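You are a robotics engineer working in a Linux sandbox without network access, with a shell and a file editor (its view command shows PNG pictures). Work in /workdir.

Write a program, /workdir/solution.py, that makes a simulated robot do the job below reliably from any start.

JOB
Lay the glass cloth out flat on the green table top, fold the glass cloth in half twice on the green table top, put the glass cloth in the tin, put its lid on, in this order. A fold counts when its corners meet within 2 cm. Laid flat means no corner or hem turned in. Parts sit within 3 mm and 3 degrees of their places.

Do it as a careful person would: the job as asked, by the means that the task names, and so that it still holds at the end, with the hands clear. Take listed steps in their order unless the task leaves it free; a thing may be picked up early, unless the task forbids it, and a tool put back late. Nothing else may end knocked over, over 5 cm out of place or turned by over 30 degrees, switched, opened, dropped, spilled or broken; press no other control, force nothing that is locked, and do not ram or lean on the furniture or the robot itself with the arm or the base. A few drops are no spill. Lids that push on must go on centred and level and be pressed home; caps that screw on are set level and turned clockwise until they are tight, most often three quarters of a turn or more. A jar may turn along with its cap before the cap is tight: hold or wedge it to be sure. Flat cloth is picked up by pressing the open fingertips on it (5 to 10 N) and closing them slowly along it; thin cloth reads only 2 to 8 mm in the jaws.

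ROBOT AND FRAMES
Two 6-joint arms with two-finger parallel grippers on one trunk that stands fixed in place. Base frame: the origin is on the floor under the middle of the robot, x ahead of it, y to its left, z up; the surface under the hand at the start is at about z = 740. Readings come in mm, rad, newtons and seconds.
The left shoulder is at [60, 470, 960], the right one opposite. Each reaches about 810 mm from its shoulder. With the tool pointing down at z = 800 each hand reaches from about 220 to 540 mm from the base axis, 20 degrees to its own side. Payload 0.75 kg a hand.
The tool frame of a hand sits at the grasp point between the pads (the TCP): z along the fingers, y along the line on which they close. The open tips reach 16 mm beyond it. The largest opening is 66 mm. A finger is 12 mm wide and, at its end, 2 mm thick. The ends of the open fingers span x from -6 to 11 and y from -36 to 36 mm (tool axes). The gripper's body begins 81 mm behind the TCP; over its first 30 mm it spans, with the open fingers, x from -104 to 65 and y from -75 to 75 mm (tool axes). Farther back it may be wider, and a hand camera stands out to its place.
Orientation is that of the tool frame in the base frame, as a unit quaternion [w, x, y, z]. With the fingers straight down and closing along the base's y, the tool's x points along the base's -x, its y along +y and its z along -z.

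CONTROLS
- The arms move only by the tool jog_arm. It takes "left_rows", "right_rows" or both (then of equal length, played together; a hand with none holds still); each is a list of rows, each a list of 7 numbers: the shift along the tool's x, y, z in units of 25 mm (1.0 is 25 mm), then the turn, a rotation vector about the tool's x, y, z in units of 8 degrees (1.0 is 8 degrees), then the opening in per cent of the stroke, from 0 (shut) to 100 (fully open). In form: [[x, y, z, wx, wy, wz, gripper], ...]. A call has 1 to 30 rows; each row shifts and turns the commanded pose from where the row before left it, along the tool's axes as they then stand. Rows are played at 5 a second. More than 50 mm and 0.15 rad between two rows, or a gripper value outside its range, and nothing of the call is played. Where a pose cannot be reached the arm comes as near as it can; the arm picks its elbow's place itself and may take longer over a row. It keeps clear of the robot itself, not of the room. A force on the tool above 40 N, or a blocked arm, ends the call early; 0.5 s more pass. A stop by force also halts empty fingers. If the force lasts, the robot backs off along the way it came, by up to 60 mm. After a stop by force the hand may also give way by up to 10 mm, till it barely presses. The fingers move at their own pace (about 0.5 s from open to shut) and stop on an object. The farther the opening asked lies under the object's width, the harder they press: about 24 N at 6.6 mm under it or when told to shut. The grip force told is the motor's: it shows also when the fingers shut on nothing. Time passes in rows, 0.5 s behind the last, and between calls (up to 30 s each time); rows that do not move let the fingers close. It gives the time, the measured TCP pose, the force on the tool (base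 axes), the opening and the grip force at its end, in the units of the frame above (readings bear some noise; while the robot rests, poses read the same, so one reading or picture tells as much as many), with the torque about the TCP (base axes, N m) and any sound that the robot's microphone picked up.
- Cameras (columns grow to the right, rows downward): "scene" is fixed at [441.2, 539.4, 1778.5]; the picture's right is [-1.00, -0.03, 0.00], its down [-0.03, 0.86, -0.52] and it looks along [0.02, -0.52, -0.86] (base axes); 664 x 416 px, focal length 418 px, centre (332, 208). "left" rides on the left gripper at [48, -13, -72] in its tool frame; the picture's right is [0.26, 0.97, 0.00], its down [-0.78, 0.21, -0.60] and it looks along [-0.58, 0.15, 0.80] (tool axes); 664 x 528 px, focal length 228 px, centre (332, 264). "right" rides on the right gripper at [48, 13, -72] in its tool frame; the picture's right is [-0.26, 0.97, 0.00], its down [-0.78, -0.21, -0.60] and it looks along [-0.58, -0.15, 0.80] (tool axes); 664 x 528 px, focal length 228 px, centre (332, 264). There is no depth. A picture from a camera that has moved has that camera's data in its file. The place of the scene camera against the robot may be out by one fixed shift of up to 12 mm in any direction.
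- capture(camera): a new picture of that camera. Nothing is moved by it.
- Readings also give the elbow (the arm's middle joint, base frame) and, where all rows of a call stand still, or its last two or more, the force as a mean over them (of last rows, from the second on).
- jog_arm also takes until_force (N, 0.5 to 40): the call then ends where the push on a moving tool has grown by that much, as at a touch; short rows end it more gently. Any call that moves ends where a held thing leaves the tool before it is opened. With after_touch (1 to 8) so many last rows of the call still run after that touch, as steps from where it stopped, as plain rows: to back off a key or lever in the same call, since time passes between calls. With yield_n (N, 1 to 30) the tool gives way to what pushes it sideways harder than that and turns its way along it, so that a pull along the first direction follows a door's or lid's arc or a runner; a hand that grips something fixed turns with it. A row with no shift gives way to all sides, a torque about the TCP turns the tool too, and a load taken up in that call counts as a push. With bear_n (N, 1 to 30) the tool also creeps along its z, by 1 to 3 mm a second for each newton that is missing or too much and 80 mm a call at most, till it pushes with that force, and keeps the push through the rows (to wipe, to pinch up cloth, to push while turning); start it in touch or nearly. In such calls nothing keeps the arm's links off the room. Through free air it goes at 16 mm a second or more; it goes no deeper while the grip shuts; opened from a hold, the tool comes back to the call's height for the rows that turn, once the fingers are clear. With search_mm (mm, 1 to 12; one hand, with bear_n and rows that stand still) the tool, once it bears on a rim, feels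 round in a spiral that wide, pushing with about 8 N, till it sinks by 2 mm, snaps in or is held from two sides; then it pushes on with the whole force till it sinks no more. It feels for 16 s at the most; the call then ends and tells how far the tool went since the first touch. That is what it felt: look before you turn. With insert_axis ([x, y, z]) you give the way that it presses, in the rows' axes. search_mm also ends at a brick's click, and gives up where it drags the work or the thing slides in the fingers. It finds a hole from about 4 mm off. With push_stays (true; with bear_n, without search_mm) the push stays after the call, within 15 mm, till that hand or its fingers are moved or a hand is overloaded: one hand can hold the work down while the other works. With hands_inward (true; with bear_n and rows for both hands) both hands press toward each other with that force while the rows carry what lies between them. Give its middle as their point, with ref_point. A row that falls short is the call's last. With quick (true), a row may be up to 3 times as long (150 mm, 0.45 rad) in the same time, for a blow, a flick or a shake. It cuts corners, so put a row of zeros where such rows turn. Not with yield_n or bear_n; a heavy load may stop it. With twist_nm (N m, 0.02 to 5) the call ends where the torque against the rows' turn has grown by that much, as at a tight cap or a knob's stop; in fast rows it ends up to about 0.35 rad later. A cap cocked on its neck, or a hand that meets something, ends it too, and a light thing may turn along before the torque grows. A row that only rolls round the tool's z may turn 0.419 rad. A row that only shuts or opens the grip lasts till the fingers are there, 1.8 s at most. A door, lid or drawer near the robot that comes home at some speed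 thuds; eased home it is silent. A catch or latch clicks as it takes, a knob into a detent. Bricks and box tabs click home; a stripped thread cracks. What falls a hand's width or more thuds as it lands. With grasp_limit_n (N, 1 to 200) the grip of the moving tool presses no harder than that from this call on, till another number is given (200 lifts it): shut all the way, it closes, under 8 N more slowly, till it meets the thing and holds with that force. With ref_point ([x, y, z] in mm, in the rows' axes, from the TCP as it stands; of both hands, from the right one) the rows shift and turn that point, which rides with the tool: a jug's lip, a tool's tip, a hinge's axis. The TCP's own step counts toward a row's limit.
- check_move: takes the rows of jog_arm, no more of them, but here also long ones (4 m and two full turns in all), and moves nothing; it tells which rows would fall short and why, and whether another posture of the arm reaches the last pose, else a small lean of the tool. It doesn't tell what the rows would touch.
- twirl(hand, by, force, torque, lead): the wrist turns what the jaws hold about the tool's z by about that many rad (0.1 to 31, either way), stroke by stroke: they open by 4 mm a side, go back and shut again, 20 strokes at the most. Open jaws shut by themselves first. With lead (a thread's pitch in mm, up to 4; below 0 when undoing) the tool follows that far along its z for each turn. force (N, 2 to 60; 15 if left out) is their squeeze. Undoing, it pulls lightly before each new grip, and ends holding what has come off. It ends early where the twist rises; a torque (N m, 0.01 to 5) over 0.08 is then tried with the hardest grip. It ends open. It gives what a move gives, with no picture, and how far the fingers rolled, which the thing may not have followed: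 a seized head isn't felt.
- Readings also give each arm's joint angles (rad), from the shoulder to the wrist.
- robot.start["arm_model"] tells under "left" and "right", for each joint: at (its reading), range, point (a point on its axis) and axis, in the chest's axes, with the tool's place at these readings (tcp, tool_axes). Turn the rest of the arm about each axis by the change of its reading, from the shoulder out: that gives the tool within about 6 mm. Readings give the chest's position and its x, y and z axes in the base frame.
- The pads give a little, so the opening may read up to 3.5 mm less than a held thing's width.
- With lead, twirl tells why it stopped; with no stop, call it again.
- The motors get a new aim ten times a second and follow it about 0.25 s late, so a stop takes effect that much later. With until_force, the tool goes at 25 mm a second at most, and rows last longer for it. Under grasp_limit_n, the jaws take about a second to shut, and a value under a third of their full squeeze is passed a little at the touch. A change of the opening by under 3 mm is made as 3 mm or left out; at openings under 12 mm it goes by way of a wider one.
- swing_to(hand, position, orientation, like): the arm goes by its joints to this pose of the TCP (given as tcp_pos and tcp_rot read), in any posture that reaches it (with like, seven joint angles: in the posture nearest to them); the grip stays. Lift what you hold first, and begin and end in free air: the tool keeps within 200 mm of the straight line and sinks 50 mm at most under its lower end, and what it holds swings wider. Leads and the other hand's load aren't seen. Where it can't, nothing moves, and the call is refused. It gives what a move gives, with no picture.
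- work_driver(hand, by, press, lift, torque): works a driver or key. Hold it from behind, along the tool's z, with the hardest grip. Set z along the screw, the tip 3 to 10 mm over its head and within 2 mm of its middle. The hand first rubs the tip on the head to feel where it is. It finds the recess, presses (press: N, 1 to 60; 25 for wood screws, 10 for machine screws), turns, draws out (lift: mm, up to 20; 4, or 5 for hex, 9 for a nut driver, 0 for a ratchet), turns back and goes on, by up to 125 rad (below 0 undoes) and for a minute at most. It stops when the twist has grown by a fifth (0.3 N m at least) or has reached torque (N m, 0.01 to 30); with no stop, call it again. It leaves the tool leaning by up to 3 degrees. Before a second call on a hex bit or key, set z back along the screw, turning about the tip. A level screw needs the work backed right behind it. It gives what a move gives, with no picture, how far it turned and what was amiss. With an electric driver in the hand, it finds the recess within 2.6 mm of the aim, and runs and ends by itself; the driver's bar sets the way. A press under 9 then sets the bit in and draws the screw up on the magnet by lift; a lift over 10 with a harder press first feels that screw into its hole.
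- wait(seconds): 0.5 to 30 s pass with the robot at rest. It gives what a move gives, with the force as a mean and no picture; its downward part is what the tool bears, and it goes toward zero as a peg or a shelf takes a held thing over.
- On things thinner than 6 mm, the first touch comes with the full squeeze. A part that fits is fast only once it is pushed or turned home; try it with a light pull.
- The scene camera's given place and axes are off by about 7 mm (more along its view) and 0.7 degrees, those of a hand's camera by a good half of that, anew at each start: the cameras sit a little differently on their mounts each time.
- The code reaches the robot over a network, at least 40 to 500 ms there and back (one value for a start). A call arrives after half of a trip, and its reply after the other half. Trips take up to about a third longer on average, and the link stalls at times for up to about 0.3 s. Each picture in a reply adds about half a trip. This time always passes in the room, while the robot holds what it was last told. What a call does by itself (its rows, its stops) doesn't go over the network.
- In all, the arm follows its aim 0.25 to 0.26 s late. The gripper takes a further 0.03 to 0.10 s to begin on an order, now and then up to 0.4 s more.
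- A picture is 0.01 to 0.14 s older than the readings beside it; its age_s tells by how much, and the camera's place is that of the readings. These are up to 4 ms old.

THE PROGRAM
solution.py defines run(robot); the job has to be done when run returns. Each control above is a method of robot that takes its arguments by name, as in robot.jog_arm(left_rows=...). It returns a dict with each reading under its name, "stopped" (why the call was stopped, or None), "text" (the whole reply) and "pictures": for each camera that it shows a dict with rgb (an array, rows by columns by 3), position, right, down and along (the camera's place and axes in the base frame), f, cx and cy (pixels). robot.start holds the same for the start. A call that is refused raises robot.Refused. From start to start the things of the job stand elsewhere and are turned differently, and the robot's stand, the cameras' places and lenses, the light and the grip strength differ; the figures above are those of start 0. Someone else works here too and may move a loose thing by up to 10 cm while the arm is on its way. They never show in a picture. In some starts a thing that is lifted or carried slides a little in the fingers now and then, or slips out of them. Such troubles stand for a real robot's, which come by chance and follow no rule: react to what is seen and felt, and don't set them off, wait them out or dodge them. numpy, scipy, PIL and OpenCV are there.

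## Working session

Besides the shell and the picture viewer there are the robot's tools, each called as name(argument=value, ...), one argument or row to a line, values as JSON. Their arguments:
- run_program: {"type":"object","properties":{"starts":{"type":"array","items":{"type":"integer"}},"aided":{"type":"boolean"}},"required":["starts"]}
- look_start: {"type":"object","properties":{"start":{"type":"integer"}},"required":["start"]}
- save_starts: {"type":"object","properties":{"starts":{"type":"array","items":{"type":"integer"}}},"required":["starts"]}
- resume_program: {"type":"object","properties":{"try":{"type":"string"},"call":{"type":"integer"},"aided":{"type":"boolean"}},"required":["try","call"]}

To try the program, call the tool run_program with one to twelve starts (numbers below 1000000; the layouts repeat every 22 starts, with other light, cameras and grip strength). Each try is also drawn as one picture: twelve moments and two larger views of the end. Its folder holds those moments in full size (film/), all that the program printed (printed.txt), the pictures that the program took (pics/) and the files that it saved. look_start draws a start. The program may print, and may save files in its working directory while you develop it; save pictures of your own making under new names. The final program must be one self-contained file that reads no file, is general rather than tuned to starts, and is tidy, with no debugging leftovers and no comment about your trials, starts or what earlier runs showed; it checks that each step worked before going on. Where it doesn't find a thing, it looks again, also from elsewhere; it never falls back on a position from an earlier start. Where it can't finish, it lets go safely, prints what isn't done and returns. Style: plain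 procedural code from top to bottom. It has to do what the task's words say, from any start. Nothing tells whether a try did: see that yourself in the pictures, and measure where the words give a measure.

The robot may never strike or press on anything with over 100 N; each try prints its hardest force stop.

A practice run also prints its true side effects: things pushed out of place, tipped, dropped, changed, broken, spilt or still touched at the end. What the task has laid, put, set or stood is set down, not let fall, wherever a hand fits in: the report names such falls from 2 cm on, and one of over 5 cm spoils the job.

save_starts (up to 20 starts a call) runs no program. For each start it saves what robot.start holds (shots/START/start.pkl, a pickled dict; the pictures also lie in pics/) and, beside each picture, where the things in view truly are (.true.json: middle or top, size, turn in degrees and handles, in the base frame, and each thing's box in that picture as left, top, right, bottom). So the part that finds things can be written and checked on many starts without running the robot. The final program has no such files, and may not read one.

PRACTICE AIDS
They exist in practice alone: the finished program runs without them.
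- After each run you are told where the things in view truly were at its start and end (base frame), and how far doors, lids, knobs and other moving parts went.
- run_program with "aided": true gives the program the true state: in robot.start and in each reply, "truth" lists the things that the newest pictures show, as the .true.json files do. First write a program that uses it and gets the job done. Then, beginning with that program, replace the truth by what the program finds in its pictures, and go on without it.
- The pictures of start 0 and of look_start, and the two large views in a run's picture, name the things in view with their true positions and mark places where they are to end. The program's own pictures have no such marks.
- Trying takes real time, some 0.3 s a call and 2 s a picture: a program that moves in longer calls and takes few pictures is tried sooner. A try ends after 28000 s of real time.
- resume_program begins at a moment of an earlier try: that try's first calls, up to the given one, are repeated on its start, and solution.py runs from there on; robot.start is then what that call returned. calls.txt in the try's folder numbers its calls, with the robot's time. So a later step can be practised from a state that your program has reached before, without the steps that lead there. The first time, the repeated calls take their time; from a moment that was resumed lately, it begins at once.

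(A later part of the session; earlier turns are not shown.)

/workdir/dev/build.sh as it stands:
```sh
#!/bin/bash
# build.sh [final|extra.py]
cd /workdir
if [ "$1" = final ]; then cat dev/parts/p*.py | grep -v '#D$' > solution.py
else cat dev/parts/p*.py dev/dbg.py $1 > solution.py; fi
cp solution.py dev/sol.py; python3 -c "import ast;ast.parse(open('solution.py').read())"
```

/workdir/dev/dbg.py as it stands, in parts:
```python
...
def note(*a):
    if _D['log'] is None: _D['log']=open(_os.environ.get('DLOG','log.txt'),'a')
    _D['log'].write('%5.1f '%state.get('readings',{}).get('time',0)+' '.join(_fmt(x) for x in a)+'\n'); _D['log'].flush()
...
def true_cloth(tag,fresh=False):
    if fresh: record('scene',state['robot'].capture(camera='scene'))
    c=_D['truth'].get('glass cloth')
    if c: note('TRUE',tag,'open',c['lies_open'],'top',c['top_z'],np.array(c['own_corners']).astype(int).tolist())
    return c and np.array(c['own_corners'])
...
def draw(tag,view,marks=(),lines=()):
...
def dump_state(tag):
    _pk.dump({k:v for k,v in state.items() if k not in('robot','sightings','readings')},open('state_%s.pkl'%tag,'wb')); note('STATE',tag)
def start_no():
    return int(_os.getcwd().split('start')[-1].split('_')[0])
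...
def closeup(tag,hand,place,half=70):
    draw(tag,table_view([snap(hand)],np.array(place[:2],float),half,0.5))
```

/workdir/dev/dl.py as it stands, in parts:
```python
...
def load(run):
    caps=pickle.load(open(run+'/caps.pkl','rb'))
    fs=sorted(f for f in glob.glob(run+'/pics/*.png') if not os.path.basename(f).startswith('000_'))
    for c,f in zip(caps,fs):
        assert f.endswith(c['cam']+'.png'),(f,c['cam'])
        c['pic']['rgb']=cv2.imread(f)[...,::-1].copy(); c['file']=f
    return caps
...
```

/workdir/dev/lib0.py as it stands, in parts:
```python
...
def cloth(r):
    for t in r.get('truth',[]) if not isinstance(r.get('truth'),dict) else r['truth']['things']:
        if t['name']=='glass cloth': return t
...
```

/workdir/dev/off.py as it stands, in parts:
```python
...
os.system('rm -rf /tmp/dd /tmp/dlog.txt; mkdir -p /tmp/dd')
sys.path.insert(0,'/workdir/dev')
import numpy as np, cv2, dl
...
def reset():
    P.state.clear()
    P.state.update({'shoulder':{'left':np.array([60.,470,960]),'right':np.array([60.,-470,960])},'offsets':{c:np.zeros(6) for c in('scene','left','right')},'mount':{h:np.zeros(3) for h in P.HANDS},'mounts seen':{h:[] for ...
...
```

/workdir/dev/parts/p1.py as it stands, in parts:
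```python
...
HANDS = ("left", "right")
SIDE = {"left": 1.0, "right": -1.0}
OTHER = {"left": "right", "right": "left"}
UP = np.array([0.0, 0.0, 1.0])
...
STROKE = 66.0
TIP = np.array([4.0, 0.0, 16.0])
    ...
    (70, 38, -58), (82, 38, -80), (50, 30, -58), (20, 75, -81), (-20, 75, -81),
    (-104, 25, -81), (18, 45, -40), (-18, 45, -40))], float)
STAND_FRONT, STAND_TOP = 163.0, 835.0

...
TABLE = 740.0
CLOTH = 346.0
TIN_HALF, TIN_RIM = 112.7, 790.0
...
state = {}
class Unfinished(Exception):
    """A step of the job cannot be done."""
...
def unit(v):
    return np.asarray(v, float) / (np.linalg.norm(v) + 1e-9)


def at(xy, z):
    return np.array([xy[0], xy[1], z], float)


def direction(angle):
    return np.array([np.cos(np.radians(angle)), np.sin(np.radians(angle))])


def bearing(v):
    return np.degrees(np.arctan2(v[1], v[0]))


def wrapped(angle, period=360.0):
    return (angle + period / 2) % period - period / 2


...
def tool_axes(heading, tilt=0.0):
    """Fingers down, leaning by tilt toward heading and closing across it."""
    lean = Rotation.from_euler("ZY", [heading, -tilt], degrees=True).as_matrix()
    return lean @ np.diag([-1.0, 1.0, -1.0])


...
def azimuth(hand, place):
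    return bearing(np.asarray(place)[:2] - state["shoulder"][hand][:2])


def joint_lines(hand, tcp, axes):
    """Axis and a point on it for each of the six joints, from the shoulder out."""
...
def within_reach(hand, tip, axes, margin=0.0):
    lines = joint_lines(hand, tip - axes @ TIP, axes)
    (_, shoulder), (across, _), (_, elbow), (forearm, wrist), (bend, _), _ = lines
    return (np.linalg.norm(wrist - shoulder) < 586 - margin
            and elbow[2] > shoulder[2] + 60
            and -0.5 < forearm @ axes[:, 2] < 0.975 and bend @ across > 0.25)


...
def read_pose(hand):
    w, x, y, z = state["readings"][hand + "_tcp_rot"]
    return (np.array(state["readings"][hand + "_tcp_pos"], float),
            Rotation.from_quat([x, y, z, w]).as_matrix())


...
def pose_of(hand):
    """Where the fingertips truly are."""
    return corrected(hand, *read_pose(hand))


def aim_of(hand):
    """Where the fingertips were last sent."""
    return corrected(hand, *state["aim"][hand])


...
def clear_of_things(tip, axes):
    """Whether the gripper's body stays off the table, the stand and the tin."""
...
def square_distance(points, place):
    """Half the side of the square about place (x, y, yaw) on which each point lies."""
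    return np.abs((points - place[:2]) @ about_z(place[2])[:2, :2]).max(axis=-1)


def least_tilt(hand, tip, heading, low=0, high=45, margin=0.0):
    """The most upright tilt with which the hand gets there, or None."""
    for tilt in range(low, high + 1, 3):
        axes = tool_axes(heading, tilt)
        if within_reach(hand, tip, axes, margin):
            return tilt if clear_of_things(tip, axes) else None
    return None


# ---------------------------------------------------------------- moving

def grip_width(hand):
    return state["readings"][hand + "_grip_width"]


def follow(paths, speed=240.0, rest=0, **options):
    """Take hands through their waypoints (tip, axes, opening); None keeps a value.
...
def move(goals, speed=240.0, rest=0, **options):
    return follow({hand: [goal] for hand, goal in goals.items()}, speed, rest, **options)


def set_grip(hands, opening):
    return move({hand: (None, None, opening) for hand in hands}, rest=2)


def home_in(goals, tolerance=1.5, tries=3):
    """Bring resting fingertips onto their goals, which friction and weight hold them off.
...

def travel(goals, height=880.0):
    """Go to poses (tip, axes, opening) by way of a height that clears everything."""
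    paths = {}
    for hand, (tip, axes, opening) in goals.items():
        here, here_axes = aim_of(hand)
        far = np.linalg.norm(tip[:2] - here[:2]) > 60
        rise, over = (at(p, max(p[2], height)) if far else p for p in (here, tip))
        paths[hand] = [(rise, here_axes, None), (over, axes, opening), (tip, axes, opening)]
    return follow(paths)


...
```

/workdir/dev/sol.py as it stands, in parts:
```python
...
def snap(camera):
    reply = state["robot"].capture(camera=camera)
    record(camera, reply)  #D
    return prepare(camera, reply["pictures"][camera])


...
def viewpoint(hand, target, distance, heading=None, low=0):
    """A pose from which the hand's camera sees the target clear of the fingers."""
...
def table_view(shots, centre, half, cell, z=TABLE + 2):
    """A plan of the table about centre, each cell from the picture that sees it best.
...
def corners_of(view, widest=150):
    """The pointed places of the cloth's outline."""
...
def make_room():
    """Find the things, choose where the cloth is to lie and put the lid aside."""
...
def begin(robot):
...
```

View /workdir/view/a.png

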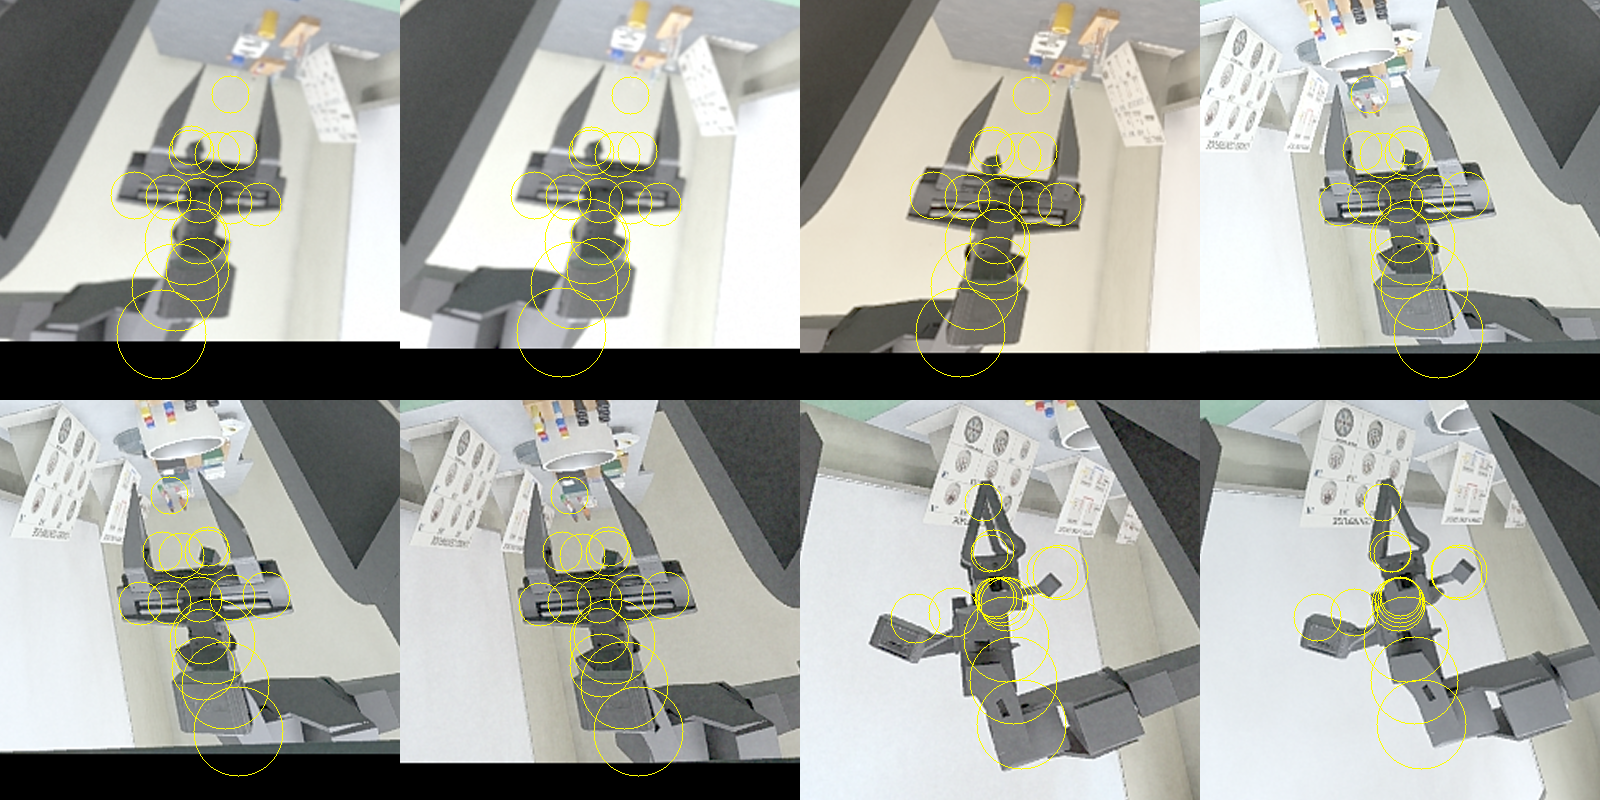

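```bash
cd /workdir && cp -r dev/parts dev/parts_v1 && python3 - <<'E'
import re
p=open('dev/parts/p1.py').read()
p=p.replace('''    (-104, 25, -81), (18, 45, -40), (-18, 45, -40))], float)
''','''    (-104, 25, -81), (-132, 25, -105), (18, 45, -40), (-18, 45, -40))], float)
GRIPPER_BALLS = np.array([
    (0, 0, -5, 20), (0, 22, -50, 20), (0, -22, -50, 20), (58, 0, -76, 32), (-50, 0, -118, 20),
    (-102, 0, -116, 33), (0, 0, -130, 38), (0, 0, -165, 40), (0, 0, -200, 45),
    *((0, y, -95, 22) for y in (-60, -30, 0, 30, 60))], float)
''')
old=p[p.index('def least_tilt'):p.index('# ---------------------------------------------------------------- moving')]
new=old.rstrip('\n')+'''


def arm_balls(hand, tip, axes):
    """Balls (x, y, z, radius) that cover the gripper and the forearm."""
    tcp = tip - axes @ TIP
    (_, elbow), (_, wrist) = joint_lines(hand, tcp, axes)[2:4]
    return np.vstack([np.c_[tcp + GRIPPER_BALLS[:, :3] @ axes.T, GRIPPER_BALLS[:, 3]],
                      np.c_[np.linspace(wrist, elbow, 6)[1:], np.full(5, 48.0)]])


def gap_between(one, other):
    """The free space between two arms given as balls; one may be a stack of them."""
    apart = np.linalg.norm(one[..., None, :3] - other[:, :3], axis=-1)
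    return (apart - one[..., None, 3] - other[:, 3]).min(axis=(-1, -2))


def postures(hand, tip, heading, cost, steepest, margin=0.0):
    """The ways for a hand to be at tip as (cost, axes), the cheapest first.

    cost is a function of the turn away from heading and of the tilt.
    """
    found = []
    for turn in range(-180, 180, 10):
        if abs(wrapped(heading + turn - azimuth(hand, tip))) < 115:
            for tilt in range(-20, steepest + 1, 4):
                axes = tool_axes(heading + turn, tilt)
                if within_reach(hand, tip, axes, margin) and clear_of_things(tip, axes):
                    found.append((cost(turn, tilt), axes))
    return sorted(found, key=lambda way: way[0])


def keep_apart(tips, ways):
    """The cheapest postures in which the hands don't touch, as (axes by hand, cost), or None."""
    if not all(ways.values()):
        return None
    if len(ways) == 1:
        return {hand: ways[hand][0][1] for hand in ways}, sum(w[0][0] for w in ways.values())
    balls = np.array([arm_balls("left", tips["left"], axes) for _, axes in ways["left"]])
    costs = np.array([cost for cost, _ in ways["left"]])
    best = None
    for cost, axes in ways["right"]:
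        if best and cost + costs[0] >= best[1]:
            break
        gaps = gap_between(balls, arm_balls("right", tips["right"], axes))
        totals = np.where(gaps > 14, cost + costs + np.maximum(30 - gaps, 0), np.inf)
        if totals.min() < (best[1] if best else np.inf):
            best = {"left": ways["left"][np.argmin(totals)][1], "right": axes}, totals.min()
    return best


'''
p=p.replace(old,new)
old=p[p.index('def travel('):]
new='''def parking(hand):
    """A pose back over the stand, out of the scene camera's view of the table."""
    return np.array([150.0, SIDE[hand] * 200, 930.0]), tool_axes(-SIDE[hand] * 70), STROKE


def route(start, goal, height):
    """Waypoints from one pose to another by way of that height."""
    far = np.linalg.norm(goal[0][:2] - start[0][:2]) > 60
    rise, over = (at(p, max(p[2], height)) if far else p for p in (start[0], goal[0]))
    return [(rise, start[1], None), (over, *goal[1:]), goal]


def crowding(stages, height):
    """How badly the arms get in each other's way if they go to these goals in turn."""
    poses, total = {hand: aim_of(hand) for hand in HANDS}, 0.0
    for goals in stages:
        paths = {hand: route(poses[hand], goals[hand], height) for hand in goals}
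        for leg in range(3):
            ends = dict(poses, **{hand: paths[hand][leg][:2] for hand in goals})
            for share in np.linspace(0.125, 1, 8):
                balls = []
                for hand in HANDS:
                    (tip, axes), (end, end_axes) = poses[hand], ends[hand]
                    turn = cv2.Rodrigues(share * cv2.Rodrigues(axes.T @ end_axes)[0])[0]
                    balls.append(arm_balls(hand, tip + share * (end - tip), axes @ turn))
                total += max(14 - gap_between(*balls), 0)
            poses = ends
    return total


def travel(goals, height=880.0):
    """Go to poses (tip, axes, opening), one hand after the other if they would meet."""
    choices = [[goals]]
    for hand in goals:
        other = OTHER[hand]
        in_turn = [{hand: goals[hand]}] + ([{other: goals[other]}] if other in goals else [])
        choices += [in_turn, [{other: parking(other)}] + in_turn]
    if crowding(choices[0], height) > 0:
        choices.sort(key=lambda stages: crowding(stages, height) + 3 * len(stages))
        note("crowded", [(len(s), crowding(s, height)) for s in choices])  #D
    return all(follow({hand: route(aim_of(hand), goal, height) for hand, goal in stage.items()})
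               for stage in choices[0])


def park(hands):
    return travel({hand: parking(hand) for hand in hands}, height=920.0)
'''
p=p.replace(old,new)
open('dev/parts/p1.py','w').write(p)
E
cat > dev/parts/p5.py <<'E'

# ---------------------------------------------------------------- handling the cloth

NEAR_HEM = 238.0
PINCH = {"along": 13.0, "across": 8.0, "opening": 30.0, "turn": 0.0}


def survey(centre=None):
    """Look at the whole cloth with both hands; returns its plan."""
    for attempt in range(4):
        if centre is None:
            if attempt:
                park(HANDS)
            view = table_view([snap("scene")], state["top"].mean(axis=0), 510, 3.0)
            if view["outline"] is None or view["area"] < 0.08 * CLOTH ** 2:
                continue
            centre = view["centre"]
        travel({hand: viewpoint(hand, at(centre + [0, SIDE[hand] * 85], TABLE), 370,
                                heading=-SIDE[hand] * 85, low=21) for hand in HANDS})
        view = table_view([snap(camera) for camera in HANDS + ("scene",)], centre, 330, 1.5)
        true_cloth("survey")  #D
        if view["outline"] is None or view["area"] < 0.12 * CLOTH ** 2:
            centre = None
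        elif np.linalg.norm(view["centre"] - centre) > 70 and attempt < 3:
            centre = view["centre"]
        else:
            return view
    raise Unfinished("the cloth is nowhere to be seen")


def pinch_point(corner, toward, extra=0.0):
    """Where to pinch a corner whose hem runs about toward that bearing, and the hem's bearing."""
    turn = 45 * np.sign(wrapped(toward - corner["inward"]))
    along, across = corner["inward"] + turn, corner["inward"] - turn
    return (corner["place"] + (PINCH["along"] + extra) * direction(along)
            + (PINCH["across"] + extra / 2) * direction(across)), along


def plan_pinch(corners):
    """How each hand is to pinch its corner: (aims, cost), or None if they cannot.

    An aim is a place on the table and the tool's axes; the fingers close along the hem.
    """
    tips, ways = {}, {}
    for hand, corner in corners.items():
        place, hem = pinch_point(corner, corner["hem"])
        tips[hand] = at(place, TABLE)
        ways[hand] = postures(hand, tips[hand], hem + 90 - SIDE[hand] * PINCH["turn"],
                              lambda turn, tilt: abs(tilt) + 0.8 * abs(wrapped(turn, 180)), 40, 10)
    plan = keep_apart(tips, ways)
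    return plan and ({hand: (tips[hand][:2], plan[0][hand]) for hand in corners}, plan[1])


def as_hem(left, right):
    """Two corners as the ends of one hem, by the hand that is to take each."""
    run = bearing(left["place"] - right["place"])
    return {"left": dict(left, hem=run + 180), "right": dict(right, hem=run)}


def over(place, axes):
    return at(place, TABLE + 75) - at(axes[:, 2], 0) * 60, axes, STROKE


def corner_below(hand, corner, radius=35):
    """Find a corner of the cloth again from close by, no farther off than radius."""
    view = table_view([snap(hand)], corner["place"], 110, 0.7)
    costs = [(np.linalg.norm(c["place"] - corner["place"]) + 0.3 * c["angles"][:2].mean()
              + 0.3 * abs(wrapped(c["inward"] - corner["inward"])), k, c)
             for k, c in enumerate(corners_of(view, widest=160))
             if np.linalg.norm(c["place"] - corner["place"]) < radius
             and abs(wrapped(c["inward"] - corner["inward"])) < 60]
    draw("hover" + hand[0], view, [corner["place"]], [(c["place"], c["place"] + 20 * direction(c["inward"])) for _, _, c in sorted(costs)[:1]])  #D
    note("corner", hand, corner["place"], costs and min(costs)[2])  #D
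    return dict(corner, **min(costs)[2]) if costs else None


def holds_cloth(hand):
    return 0.35 < grip_width(hand) < 14


def upward_force(hand):
    return state["readings"].get(hand + "_mean force", state["readings"][hand + "_force"])[2]


def pinch(aims, opening):
    """Press the open fingertips on the cloth and close them.

    A first descent shows how far the arms trail; the second comes the same way and allows for it.
    """
    def descent(hand, place):
        aside = 9 * direction(azimuth(hand, place) + 90)
        return [(at(place + aside, TABLE + 38), aims[hand][1], opening),
                (at(place, TABLE + 20), None, None), (at(place, TABLE + 9), None, None)]

    follow({hand: descent(hand, place) for hand, (place, _) in aims.items()}, speed=130, rest=3)
    free = {hand: upward_force(hand) for hand in aims}
    places = {hand: 2 * place - pose_of(hand)[0][:2] for hand, (place, _) in aims.items()}
    follow({hand: descent(hand, place) for hand, place in places.items()}, speed=130)
    note("landing", {hand: pose_of(hand)[0] - at(place, TABLE) for hand, (place, _) in aims.items()})  #D
    spring = {hand: (np.linalg.norm(place - state["shoulder"][hand][:2]) / 430) ** 2
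              for hand, place in places.items()}
    depths = {hand: 2 + 5 * spring[hand] for hand in aims}
    for _ in range(4):
        move({hand: (at(places[hand], TABLE - depths[hand]), None, None) for hand in aims},
             speed=50, rest=3)
        weak = [hand for hand in aims if upward_force(hand) - free[hand] < 4.0]
        note("pressed", {hand: (pose_of(hand)[0] - at(place, TABLE), upward_force(hand) - free[hand]) for hand, (place, _) in aims.items()})  #D
        if not weak:
            break
        depths.update({hand: depths[hand] + 2 + 2 * spring[hand] for hand in weak})
    [snap(hand) for hand in aims if PRESS_PICS]  #D
    set_grip(aims, 0)
    [snap(hand) for hand in aims if PRESS_PICS]  #D
    move({hand: (at(places[hand], TABLE + 12), None, None) for hand in aims}, speed=60)


def take_corners(corners):
    """Look closely at corners and pinch them. Returns them as seen, or None if not held."""
    plan = plan_pinch(corners)
    if not plan or not travel({hand: over(*aim) for hand, aim in plan[0].items()}, height=865.0):
        return None
    corners = {hand: corner_below(hand, corner) for hand, corner in corners.items()}
    plan = all(corners.values()) and plan_pinch(corners)
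    if not plan:
        return None
    aims = plan[0]
    pinch(aims, PINCH["opening"])
    for extra in (5, 10):
        empty = [hand for hand in corners if not holds_cloth(hand)]
        if not empty:
            break
        note("EMPTY", empty)  #D
        move({hand: over(*aims[hand]) for hand in empty})
        for hand in empty:
            corner = corner_below(hand, corners[hand]) or corners[hand]
            aims[hand] = pinch_point(corner, corner["hem"], extra)[0], aims[hand][1]
        pinch({hand: aims[hand] for hand in empty}, PINCH["opening"] + extra)
    if all(holds_cloth(hand) for hand in corners):
        return corners
    let_go(corners)
    return None


def let_go(hands):
    """Open the fingers just over the table and draw them up out of the cloth."""
    move({hand: (at(aim_of(hand)[0], TABLE + 3), None, None) for hand in hands}, speed=100)
    set_grip(hands, 34)
    move({hand: (at(aim_of(hand)[0], TABLE + 90), None, None) for hand in hands}, speed=150)


def plan_carry(stations, start=None):
    """Paths through stations (tips by hand) that twist the held cloth least, and their cost.

    Stations out of reach are left out; the cost is then endless.
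    """
    poses = dict(start or {hand: aim_of(hand) for hand in stations[0]})
    paths, total = {hand: [] for hand in poses}, 0.0
    grip = {hand: bearing(-axes[:, 0]) for hand, (_, axes) in poses.items()}

    def run_of(tips):
        return bearing(tips["left"] - tips["right"]) if len(tips) == 2 else 0.0

    first_run = run_of({hand: tip for hand, (tip, _) in poses.items()})
    for tips in stations:
        ways = {}
        for hand, (_, axes) in poses.items():
            wanted = grip[hand] + run_of(tips) - first_run
            turned = wrapped(bearing(-axes[:, 0]) - wanted)
            tilted = np.degrees(np.arcsin(-axes[2, 0]))
            ways[hand] = postures(hand, tips[hand], wanted, lambda turn, tilt: (
                0.45 * abs(tilt) + 0.5 * abs(turn) + 0.4 * np.hypot(turn - turned, tilt - tilted)), 76)
        plan = keep_apart(tips, ways)
        total += plan[1] if plan else np.inf
        if plan:
            for hand in poses:
                poses[hand] = tips[hand], plan[0][hand]
                paths[hand].append((*poses[hand], None))
    return paths, total


def carry(stations, speed):
    """Take the held cloth through stations. Returns whether it is still held."""
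    paths, _ = plan_carry(stations)
    if all(paths.values()):
        follow(paths, speed)
    return all(holds_cloth(hand) for hand in paths)


def abreast(x, z, span, y=None):
    """Tips for both hands holding a hem crosswise, z over the table."""
    y = state["middle"] if y is None else y
    return {hand: np.array([x, y + SIDE[hand] * span / 2, TABLE + z]) for hand in HANDS}


def hands_apart():
    return np.linalg.norm(pose_of("left")[0] - pose_of("right")[0])


# ---------------------------------------------------------------- laying it flat

def flatness_faults(view):
    """What keeps the cloth from counting as flat; empty if nothing does."""
    corners = sorted(corners_of(view, widest=125), key=lambda corner: corner["index"])
    if len(corners) != 4:
        return "%d corners show" % len(corners)
    outline, faults = view["outline"], []
    for corner, following in zip(corners, corners[1:] + corners[:1]):
        hem = following["place"] - corner["place"]
        stretch = np.roll(outline, -corner["index"], axis=0)
        stretch = stretch[:(following["index"] - corner["index"]) % len(outline)]
        bulge = (stretch - corner["place"]) @ unit([hem[1], -hem[0]])
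        note("hem", np.linalg.norm(hem), bulge.min(), bulge.max(), corner["angles"])  #D
        if abs(np.linalg.norm(hem) - CLOTH) > 20 or np.abs(bulge).max() > 12:
            faults.append("a hem is short or bent")
        if corner["angles"][1] > 104:
            faults.append("a corner is blunt")
    return ", ".join(faults)


def bluntness(corner):
    return np.maximum(corner["angles"] - 95, 0).mean()


def choose_hem(view, luck, laid):
    """The two corners most likely to end one hem, or None if the hands cannot take them.

    In a heap the corners nearest the robot lie free. After the cloth has been laid,
    the corners that hung down are cleaner than those that were held.
    """
    corners, around = corners_of(view), len(view["outline"])
    heaped = view["area"] < 0.42 * CLOTH ** 2
    for corner in corners:
        ahead = corner["place"][0] - view["centre"][0]
        corner["doubt"] = luck() + (0.5 * bluntness(corner) + 0.4 * ahead if heaped else
                                    bluntness(corner) - 0.02 * ahead * laid)
    options = []
    for left in corners:
        for right in corners:
            gap = left["place"] - right["place"]
            apart = abs(wrapped(left["index"] - right["index"], around)) / around
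            askew = abs(wrapped(bearing(gap) - 90))
            if 60 < np.linalg.norm(gap) < CLOTH + 25 and askew < 115:
                options.append((left["doubt"] + right["doubt"] + 0.1 * askew
                                + 200 * max(abs(apart - 0.23) - 0.05, 0), as_hem(left, right)))
    options.sort(key=lambda option: option[0])
    note("options", [(o[0], o[1]["left"]["place"], o[1]["right"]["place"]) for o in options[:3]])  #D
    draw("survey", view, [c["place"] for c in corners], [(o[1]["left"]["place"], o[1]["right"]["place"]) for o in options[:1]])  #D
    for cost, hem in options[:5]:
        if cost < options[0][0] + 15 and plan_pinch(hem):
            return hem, options[0][1]
    return None, options and options[0][1]


def pull_cloth(view, hem, luck):
    """Draw the cloth by one corner to where both hands reach it, which also opens it."""
    way = np.array([430.0, state["middle"] / 2]) - view["centre"]
    pulls = []
    if hem and np.linalg.norm(hem["left"]["place"] - hem["right"]["place"]) < 150 and np.linalg.norm(way) < 110:
        for hand in HANDS:
            apart = 75 * unit(hem[hand]["place"] - hem[OTHER[hand]]["place"])
            pulls.append((bluntness(hem[hand]) - 500 - 0.2 * apart @ way / 75, hem[hand], apart))
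    way = way if np.linalg.norm(way) > 40 else 90 * direction(180 + 6 * luck())
    for corner in corners_of(view, widest=165):
        lead = (corner["place"] - view["centre"]) @ unit(way)
        pulls.append((0.3 * bluntness(corner) - lead + luck(), corner, way + 25 * unit(way)))
    for _, corner, shift in sorted(pulls, key=lambda pull: pull[0]):
        end = np.maximum(corner["place"] + shift, [NEAR_HEM + 30, -np.inf])
        if square_distance(end, state["tin"]) < TIN_HALF + 30:
            continue
        for hand in sorted(HANDS, key=lambda hand: -SIDE[hand] * (corner["place"][1] + end[1])):
            corner = dict(corner, hem=azimuth(hand, corner["place"]) + 90)
            plan, stations = plan_pinch({hand: corner}), [{hand: at(end, TABLE + 25)}]
            if plan and plan_carry(stations, {hand: over(*plan[0][hand])[:2]})[1] < np.inf:
                note("pull", hand, corner["place"], end)  #D
                park([OTHER[hand]])
                if take_corners({hand: corner}):
                    carry(stations, 120)
                    let_go([hand])
                return
    raise Unfinished("the cloth is out of reach")


def stretch_hem():
    """Lift the cloth clear of the table and part the hands until its hem is just taut."""
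    tips = {hand: aim_of(hand)[0] for hand in HANDS}
    span = min(hands_apart() - 12, CLOTH - 75)
    middle = (tips["left"] + tips["right"]) / 2
    lifted = {hand: middle + span / 2 * unit(tips[hand] - middle) + 80 * UP for hand in HANDS}
    held = carry([lifted, abreast(450, 200, span), abreast(520, 400, span)], 220)
    while held and span < CLOTH + 50:
        span += 24 if span < CLOTH - 90 else 12
        held = carry([abreast(520, 400, span)], 120)
        note("span", span, hands_apart(), span - hands_apart())  #D
        if span - hands_apart() > 14:
            return hands_apart() + 2
    return span


def lay_down(span):
    """Drag the hanging cloth onto the table, from far to near, and let go."""
    end = NEAR_HEM + PINCH["across"]
    carry([abreast(x, 390, span) for x in (600, 640, 670, 700)], 200)
    true_cloth("hang", True)  #D
    far = aim_of("left")[0][0]
    carry([abreast(end + (far - end) * share, z, span) for share, z in
           ((0.97, 350), (0.75, 255), (0.5, 150), (0.25, 60), (0.1, 22), (0.03, 10), (0.0, 6))], 200)
    let_go(HANDS)


def lay_flat():
    """Hang the cloth by a hem and drag it out, until it lies flat. Returns its plan."""
    generator = np.random.default_rng(0)
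    centre, laid = None, False
    for attempt in range(FLAT_TRIES):
        def luck():
            return generator.normal(0, 0.7 * attempt)

        view = survey(centre)
        faults = flatness_faults(view)
        note("ROUND", attempt, "area", view["area"] / CLOTH ** 2, faults)  #D
        if not faults:
            draw("flat", view)  #D
            return view
        hem, wanted = choose_hem(view, luck, laid)
        centre = view["centre"]
        if hem is None:
            pull_cloth(view, wanted, luck)
            centre, laid = None, False
        elif take_corners(hem):
            span = stretch_hem()
            if not all(holds_cloth(hand) for hand in HANDS):  #D
                note("SLIPPED")  #D
            lay_down(span)
            centre, laid = np.array([NEAR_HEM + CLOTH / 2, state["middle"]]), True
    raise Unfinished("the cloth does not come to lie flat")

E
cat > dev/parts/p6.py <<'E'

# ---------------------------------------------------------------- folding

def four_corners(view):
    """The corners of a rectangle of cloth by (near or far, left or right), or None."""
    corners = corners_of(view, widest=135)
    named = {}
    for depth, x in (("near", -1), ("far", 1)):
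        for hand in HANDS:
            reach = [(c["place"] - view["centre"]) @ [x, SIDE[hand]] for c in corners]
            if corners:
                named[depth, hand] = corners[int(np.argmax(reach))]
    return named if len({corner["index"] for corner in named.values()}) == 4 else None


def arch(starts, ends):
    """Stations on which a held hem folds over without sliding on what lies below."""
    length = np.mean([np.linalg.norm(ends[hand] - starts[hand]) for hand in starts])
    return [{hand: at(starts[hand] + share * (ends[hand] - starts[hand]), TABLE + 6 + rise * length)
             for hand in starts} for share, rise in
            ((0.12, 0.12), (0.3, 0.27), (0.5, 0.38), (0.7, 0.22), (0.87, 0.07), (1.0, 0.0))]


def first_fold(view):
    """Bring the far hem onto the near one. Returns whether both corners got there."""
    corners = four_corners(view)
    near = as_hem(corners["near", "left"], corners["near", "right"])
    plan = plan_pinch(near)
    if plan and travel({hand: over(*aim) for hand, aim in plan[0].items()}, height=865.0):
        near = {hand: corner_below(hand, corner) for hand, corner in near.items()}
    if not all(near.values()) or not take_corners(as_hem(corners["far", "left"], corners["far", "right"])):
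        return False
    starts = {hand: pose_of(hand)[0][:2] for hand in HANDS}
    hem = unit(near["left"]["place"] - near["right"]["place"])
    middle = (near["left"]["place"] + near["right"]["place"]) / 2 + PINCH["across"] * np.array([hem[1], -hem[0]])
    ends = {hand: middle + SIDE[hand] * hem * (hands_apart() / 2 - 5) for hand in HANDS}
    note("fold", starts, ends)  #D
    held = carry(arch(starts, ends), 140)
    home_in(ends, tolerance=2.5, tries=2)
    true_cloth("folded held", True)  #D
    let_go(HANDS)
    return held

E
cat > dev/x3.py <<'E'
FLAT_TRIES=4; PRESS_PICS=True
V=[(13,8,30,0),(18,9,30,0),(12,12,32,45),(10,7,24,0)]
VS={0:0,1:1,2:2,3:3,4:0,5:1,7:2,9:3,13:0,16:1,18:2,20:3}
def near_closeups(tag):
    oc=true_cloth(tag,True); P={h:np.array([NEAR_HEM+20,state['middle']+SIDE[h]*155]) for h in HANDS}
    move({h:over(P[h],aim_of(h)[1]) for h in HANDS})
    for h in HANDS: closeup(tag+h[0],h,P[h])
_lay=lay_down
def lay_down(span):
    _lay(span); near_closeups('rel')
def run(robot):
    begin(robot)
    PINCH.update(zip(('along','across','opening','turn'),V[VS[start_no()%22]])); note(PINCH)
    try:
        make_room()
        dump_state('room')
        view=lay_flat()
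        dump_state('flat')
        note('FOLD1',first_fold(view))
        near_closeups('fold')
        draw('last',survey(np.array([NEAR_HEM+CLOTH/4,state['middle']])))
    except Unfinished as e:
        note('UNFINISHED',e)
        try: draw('last',survey(np.array([NEAR_HEM+CLOTH/2,state['middle']])))
        except Unfinished: pass
    dump_state('end')
E
dev/build.sh dev/x3.py; grep -n "mean" runs/009_start3/log.txt | head -3; python3 - <<'E'
import pickle
c=pickle.load(open('/workdir/runs/009_start3/caps.pkl','rb'))
for x in c: print([k for k in x['read'] if 'force' in k])
E
```

```text
17:right_mean force: [-5.55, -2.32, 2.75]
['left_force', 'left_grip_force', 'right_force', 'right_grip_force']
['left_force', 'left_grip_force', 'right_force', 'right_grip_force']
['left_force', 'left_grip_force', 'right_force', 'right_grip_force']
['left_force', 'left_mean force', 'left_grip_force', 'right_force', 'right_mean force', 'right_grip_force']
['left_force', 'left_mean force', 'left_grip_force', 'right_force', 'right_mean force', 'right_grip_force']
['left_force', 'left_grip_force', 'right_force', 'right_grip_force']
['left_force', 'left_grip_force', 'right_force', 'right_grip_force']
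['left_force', 'left_grip_force', 'right_force', 'right_grip_force']
['left_force', 'left_grip_force', 'right_force', 'right_grip_force']
['left_force', 'left_grip_force', 'right_force', 'right_grip_force']
```

```bash
cd /workdir && cat > dev/fake.py <<'E'
import sys; sys.path.insert(0,'/workdir/dev')
from off import *
from scipy.spatial.transform import Rotation as Rot
class Fake:
    Refused=RuntimeError
    def __init__(s,verbose=True):
        s.pose={h:(P.parking(h)[0]-P.parking(h)[1]@P.TIP,P.parking(h)[1]) for h in P.HANDS}; s.g={h:66. for h in P.HANDS}; s.t=0; s.mingap=999; s.bad=0; s.held=2.5
    def read(s):
        r={'time':s.t,'stopped':None,'text':''}
        for h,(p,R) in s.pose.items():
            x,y,z,w=Rot.from_matrix(R).as_quat(); tip=p+R@P.TIP
            r.update({h+'_tcp_pos':list(p),h+'_tcp_rot':[w,x,y,z],h+'_grip_width':s.g[h],h+'_force':[0,0,max(0,742-tip[2])*1.5]})
        return r
    def jog_arm(s,**k):
        n=max(len(v) for a,v in k.items() if a.endswith('_rows')); assert n<=30
        for i in range(n):
            for h in P.HANDS:
                if h+'_rows' in k:
                    r=np.array(k[h+'_rows'][i]); p,R=s.pose[h]
                    assert np.linalg.norm(r[:3])<=2 and np.linalg.norm(r[3:6])*8<=8.59
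                    s.pose[h]=(p+R@r[:3]*25,R@Rot.from_rotvec(np.radians(r[3:6]*8)).as_matrix()); s.g[h]=max(s.held,r[6]*.66)
                    p,R=s.pose[h]
                    if not P.within_reach(h,p+R@P.TIP,R,-8) or not P.clear_of_things(p+R@P.TIP+[3,0,3],R): s.bad+=1; s.where=(h,p+R@P.TIP,P.within_reach(h,p+R@P.TIP,R,-8))
            s.mingap=min(s.mingap,P.gap_between(*[P.arm_balls(h,p+R@P.TIP,R) for h,(p,R) in s.pose.items()]))
        s.t+=n*.2+.7
        return s.read()
    def report(s,tag):
        print('%-8s t %.0f gap %.0f bad %d'%(tag,s.t,s.mingap,s.bad),s.where if s.bad else '',' | '.join(show(*P.aim_of(h)) for h in P.HANDS)); s.mingap=999; s.bad=0
def show(p,R): return '(%.0f %.0f %.0f) h%.0f t%.0f'%(*p,P.bearing(-R[:,0]),np.degrees(np.arcsin(-R[2,0])))
CONF={-35:0,65:33,-135:-88,-85:-42,165:133}
def setup(y0):
    reset(); f=Fake(); S=P.state
    S.update(robot=f,readings=f.read(),tin=np.array([410.,y0-345,0]),middle=CONF[y0],top=np.array([[220.,y0-490],[920,y0+490]]))
    S['aim']={h:P.read_pose(h) for h in P.HANDS}; S['opening']={h:100. for h in P.HANDS}
    P.PRESS_PICS=False; P.true_cloth=lambda *a:None; P.corner_below=lambda h,c,radius=0:c
    return f
def corner(x,y,inw,i=0): return dict(place=np.array([x,y],float),inward=inw,angles=np.array([95,92,90.]),index=i)
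def rect(x0,x1,y0,y1):
    o=np.vstack([np.linspace(a,b,int(np.linalg.norm(np.subtract(a,b))),endpoint=False) for a,b in(((x0,y0),(x1,y0)),((x1,y0),(x1,y1)),((x1,y1),(x0,y1)),((x0,y1),(x0,y0)))])
    return dict(outline=o,seen=np.ones(len(o),bool),centre=o.mean(0),area=(x1-x0)*(y1-y0))
E
cat > /tmp/t.py <<'E'
import sys,time; sys.path.insert(0,'/workdir/dev')
from fake import *
for y0 in(-35,-135,165):
    f=setup(y0); m=P.state['middle']; print('== y0',y0)
    for tag,(a,b) in dict(heap=(corner(385,y0-10,-40),corner(380,y0-105,50)),far=(corner(584,m+173,-135),corner(584,m-173,135)),near=(corner(238,m+173,-45),corner(238,m-173,45)),side=(corner(584,m+173,-135),corner(238,m+173,-45))).items():
        t=time.time()
        P.travel({h:P.viewpoint(h,P.at([410,m+P.SIDE[h]*85],740),370,heading=-P.SIDE[h]*85,low=21) for h in P.HANDS})
        ok=P.take_corners(P.as_hem(a,b)); f.report(tag+str(bool(ok)))
        if ok: P.stretch_hem(); f.report(' hang'); P.lay_down(300); f.report(' laid')
    P.first_fold(rect(238,584,m-173,m+173)); f.report('fold'); print(time.time()-t)
E
python3 /tmp/t.py
```

```text
== y0 -35
heapTrue t 14 gap 6 bad 9 ('left', array([394.1, -57.3, 735.6]), np.True_) (394 -57 752) h-25 t40 | (387 -126 752) h5 t-20
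 hang    t 35 gap 4 bad 0  (520 203 1140) h-29 t28 | (520 -203 1140) h51 t28/workdir/dev/sol.py:1204: RuntimeWarning: invalid value encountered in arccos
  note('  .',h[0],p,'lag',p-a,'hd %.0f tl %.0f'%(bearing(-R[:,0]),np.degrees(np.arccos(-R[2,2]))),'F',np.array(r[h+'_force']),'g',r[h+'_grip_width'],'w%.0f'%(_tm.time()-_D['t0']))
Traceback (most recent call last):
  File "/tmp/t.py", line 9, in <module>
    if ok: P.stretch_hem(); f.report(' hang'); P.lay_down(300); f.report(' laid')
                                               ~~~~~~~~~~^^^^^
  File "/workdir/dev/sol.py", line 1259, in lay_down
    _lay(span); near_closeups('rel')
                ~~~~~~~~~~~~~^^^^^^^
  File "/workdir/dev/sol.py", line 1256, in near_closeups
    for h in HANDS: closeup(tag+h[0],h,P[h])
                    ~~~~~~~^^^^^^^^^^^^^^^^^
  File "/workdir/dev/sol.py", line 1249, in closeup
    draw(tag,table_view([snap(hand)],np.array(place[:2],float),half,0.5))
                         ~~~~^^^^^^
  File "/workdir/dev/sol.py", line 373, in snap
    reply = state["robot"].capture(camera=camera)
            ^^^^^^^^^^^^^^^^^^^^^^
AttributeError: 'Fake' object has no attribute 'capture'
```

```bash
cd /workdir && python3 - <<'E'
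p=open('dev/parts/p1.py').read()
p=p.replace("np.where(gaps > 14, cost + costs + np.maximum(30 - gaps, 0), np.inf)","np.where(gaps > 20, cost + costs + 1.5 * np.maximum(40 - gaps, 0), np.inf)")
open('dev/parts/p1.py','w').write(p)
p=open('dev/parts/p5.py').read()
p=p.replace('''        ways[hand] = postures(hand, tips[hand], hem + 90 - SIDE[hand] * PINCH["turn"],
                              lambda turn, tilt: abs(tilt) + 0.8 * abs(wrapped(turn, 180)), 40, 10)
''','''        ways[hand] = postures(hand, tips[hand], hem + 90 - SIDE[hand] * PINCH["turn"], lambda turn, tilt: (
            tilt ** 2 / 30 + 0.3 * abs(tilt) + corner["care"] * abs(wrapped(turn, 180))), 40, 10)
''')
p=p.replace('''    run = bearing(left["place"] - right["place"])
    return {"left": dict(left, hem=run + 180), "right": dict(right, hem=run)}''','''    run = left["place"] - right["place"]
    care = 1.0 if np.linalg.norm(run) > 150 else 0.15
    return {"left": dict(left, hem=bearing(-run), care=care), "right": dict(right, hem=bearing(run), care=care)}''')
p=p.replace('''hem=azimuth(hand, corner["place"]) + 90)''','''hem=azimuth(hand, corner["place"]) + 90, care=0.15)''')
open('dev/parts/p5.py','w').write(p)
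p=open('dev/fake.py').read()
p=p.replace("P.PRESS_PICS=False;","P.PRESS_PICS=False; P.near_closeups=lambda *a:None;").replace("p+R@P.TIP+[3,0,3]","p+R@P.TIP+[3,0,8]")
open('dev/fake.py','w').write(p)
p=open('dev/dbg.py').read()
p=p.replace("np.arccos(-R[2,2])","np.arcsin(-R[2,0])")
open('dev/dbg.py','w').write(p)
E
dev/build.sh dev/x3.py; python3 /tmp/t.py; cat > /tmp/t2.py <<'E'
import sys,time; sys.path.insert(0,'/workdir/dev')
from fake import *
for y0 in(-35,-135,165):
  f=setup(y0)
  for d in(60,75,90,105,120,140):
    pl=P.plan_pinch(P.as_hem(corner(385,y0-60+d/2,-40),corner(380,y0-60-d/2,50)))
    print(y0,d,pl and ([show(P.at(p,740),R) for p,R in pl[0].values()],round(pl[1]),P.gap_between(*[P.arm_balls(h,P.at(p,740),R) for h,(p,R) in pl[0].items()]).round()))
E
python3 /tmp/t2.py
```

```text
== y0 -35
heapTrue t 15 gap 16 bad 0  (394 -57 752) h-45 t36 | (387 -126 752) h-35 t-16
 hang    t 37 gap 8 bad 7 ('left', array([443. ,  17.2, 926.5]), np.False_) (520 203 1140) h-59 t28 | (520 -203 1140) h31 t28
 laid    t 47 gap 101 bad 0  (246 150 830) h-49 t-0 | (246 -150 830) h31 t-0
farTrue  t 61 gap 101 bad 0  (576 160 752) h-0 t12 | (576 -160 752) h-0 t12
 hang    t 74 gap 107 bad 0  (520 202 1140) h-0 t28 | (520 -202 1140) h-0 t28
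 laid    t 84 gap 136 bad 0  (246 150 830) h-0 t-0 | (246 -150 830) h-0 t-0
nearTrue t 98 gap 136 bad 0  (246 160 752) h-0 t-0 | (246 -160 752) h-0 t-0
 hang    t 112 gap 107 bad 0  (520 202 1140) h-0 t28 | (520 -202 1140) h-0 t28
 laid    t 122 gap 136 bad 0  (246 150 830) h-0 t-0 | (246 -150 830) h-0 t-0
sideTrue t 136 gap 109 bad 0  (571 165 752) h-90 t12 | (251 165 752) h90 t28
 hang    t 151 gap 49 bad 0  (520 202 1140) h0 t28 | (520 -202 1140) h90 t44
 laid    t 162 gap 118 bad 0  (246 150 830) h0 t-0 | (246 -150 830) h50 t-0
fold     t 182 gap 118 bad 0  (246 155 830) h-0 t-0 | (246 -155 830) h-0 t-0
3.137112617492676
== y0 -135
heapFalse t 2 gap 135 bad 0  (402 85 1007) h-85 t21 | (402 -261 1007) h85 t21
farTrue  t 15 gap 162 bad 0  (576 72 752) h-0 t32 | (576 -248 752) h-0 t-0
 hang    t 28 gap 109 bad 0  (520 114 1140) h-10 t40 | (520 -290 1140) h-0 t20
 laid    t 38 gap 139 bad 0  (246 62 830) h-20 t-0 | (246 -238 830) h-0 t-0
nearTrue t 53 gap 139 bad 0  (246 72 752) h-0 t-0 | (246 -248 752) h-0 t-0
 hang    t 66 gap 107 bad 0  (520 114 1140) h-10 t40 | (520 -290 1140) h0 t20
 laid    t 75 gap 139 bad 0  (246 62 830) h-20 t-0 | (246 -238 830) h0 t-0
sideTrue t 90 gap 100 bad 0  (571 77 752) h-70 t24 | (251 77 752) h90 t4
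 hang    t 105 gap 35 bad 0  (520 114 1140) h-10 t40 | (520 -290 1140) h90 t36
 laid    t 115 gap 112 bad 0  (246 62 830) h-20 t-0 | (246 -238 830) h60 t-0
fold     t 136 gap 112 bad 0  (246 67 830) h-0 t-0 | (246 -243 830) h-0 t-0
2.9613239765167236
== y0 165
heapTrue t 15 gap 22 bad 0  (394 143 752) h15 t-20 | (387 74 752) h25 t36
 hang    t 36 gap 26 bad 0  (520 336 1140) h-9 t16 | (520 -70 1140) h51 t44
 laid    t 45 gap 120 bad 0  (246 283 830) h-9 t-0 | (246 -17 830) h51 t-0
farFalse t 49 gap 120 bad 0  (402 306 1007) h-85 t21 | (402 -40 1007) h85 t21
nearTrue t 61 gap 156 bad 0  (246 293 752) h-0 t-0 | (246 -27 752) h-0 t-0
 hang    t 74 gap 107 bad 0  (520 334 1140) h0 t16 | (520 -68 1140) h10 t48
 laid    t 84 gap 145 bad 0  (246 283 830) h0 t-0 | (246 -17 830) h30 t-0
sideFalse t 87 gap 145 bad 0  (402 306 1007) h-85 t21 | (402 -40 1007) h85 t21
fold     t 91 gap 156 bad 0  (246 293 815) h-0 t-0 | (246 -27 815) h-0 t-0
0.18975234031677246
-35 60 None
-35 75 None
-35 90 (['(394 -62 740) h-45 t36', '(387 -126 740) h-35 t-16'], 110, np.float64(21.0))
-35 105 (['(394 -55 740) h-45 t28', '(387 -134 740) h-35 t-20'], 93, np.float64(23.0))
-35 120 (['(394 -47 740) h-45 t28', '(387 -141 740) h-45 t-16'], 77, np.float64(30.0))
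-35 140 (['(394 -37 740) h-45 t28', '(387 -151 740) h-45 t-12'], 58, np.float64(40.0))
-135 60 None
-135 75 None
-135 90 None
-135 105 (['(394 -155 740) h-65 t40', '(387 -234 740) h-25 t-16'], 99, np.float64(36.0))
-135 120 (['(394 -147 740) h-55 t40', '(387 -241 740) h-35 t-8'], 85, np.float64(40.0))
-135 140 (['(394 -137 740) h-55 t36', '(387 -251 740) h-45 t-4'], 72, np.float64(47.0))
165 60 None
165 75 None
165 90 (['(394 138 740) h15 t-20', '(387 74 740) h25 t36'], 105, np.float64(22.0))
165 105 (['(394 145 740) h25 t-20', '(387 66 740) h35 t28'], 87, np.float64(23.0))
165 120 (['(394 153 740) h35 t-20', '(387 59 740) h35 t24'], 72, np.float64(29.0))
165 140 (['(394 163 740) h45 t-20', '(387 49 740) h35 t20'], 55, np.float64(36.0))
```

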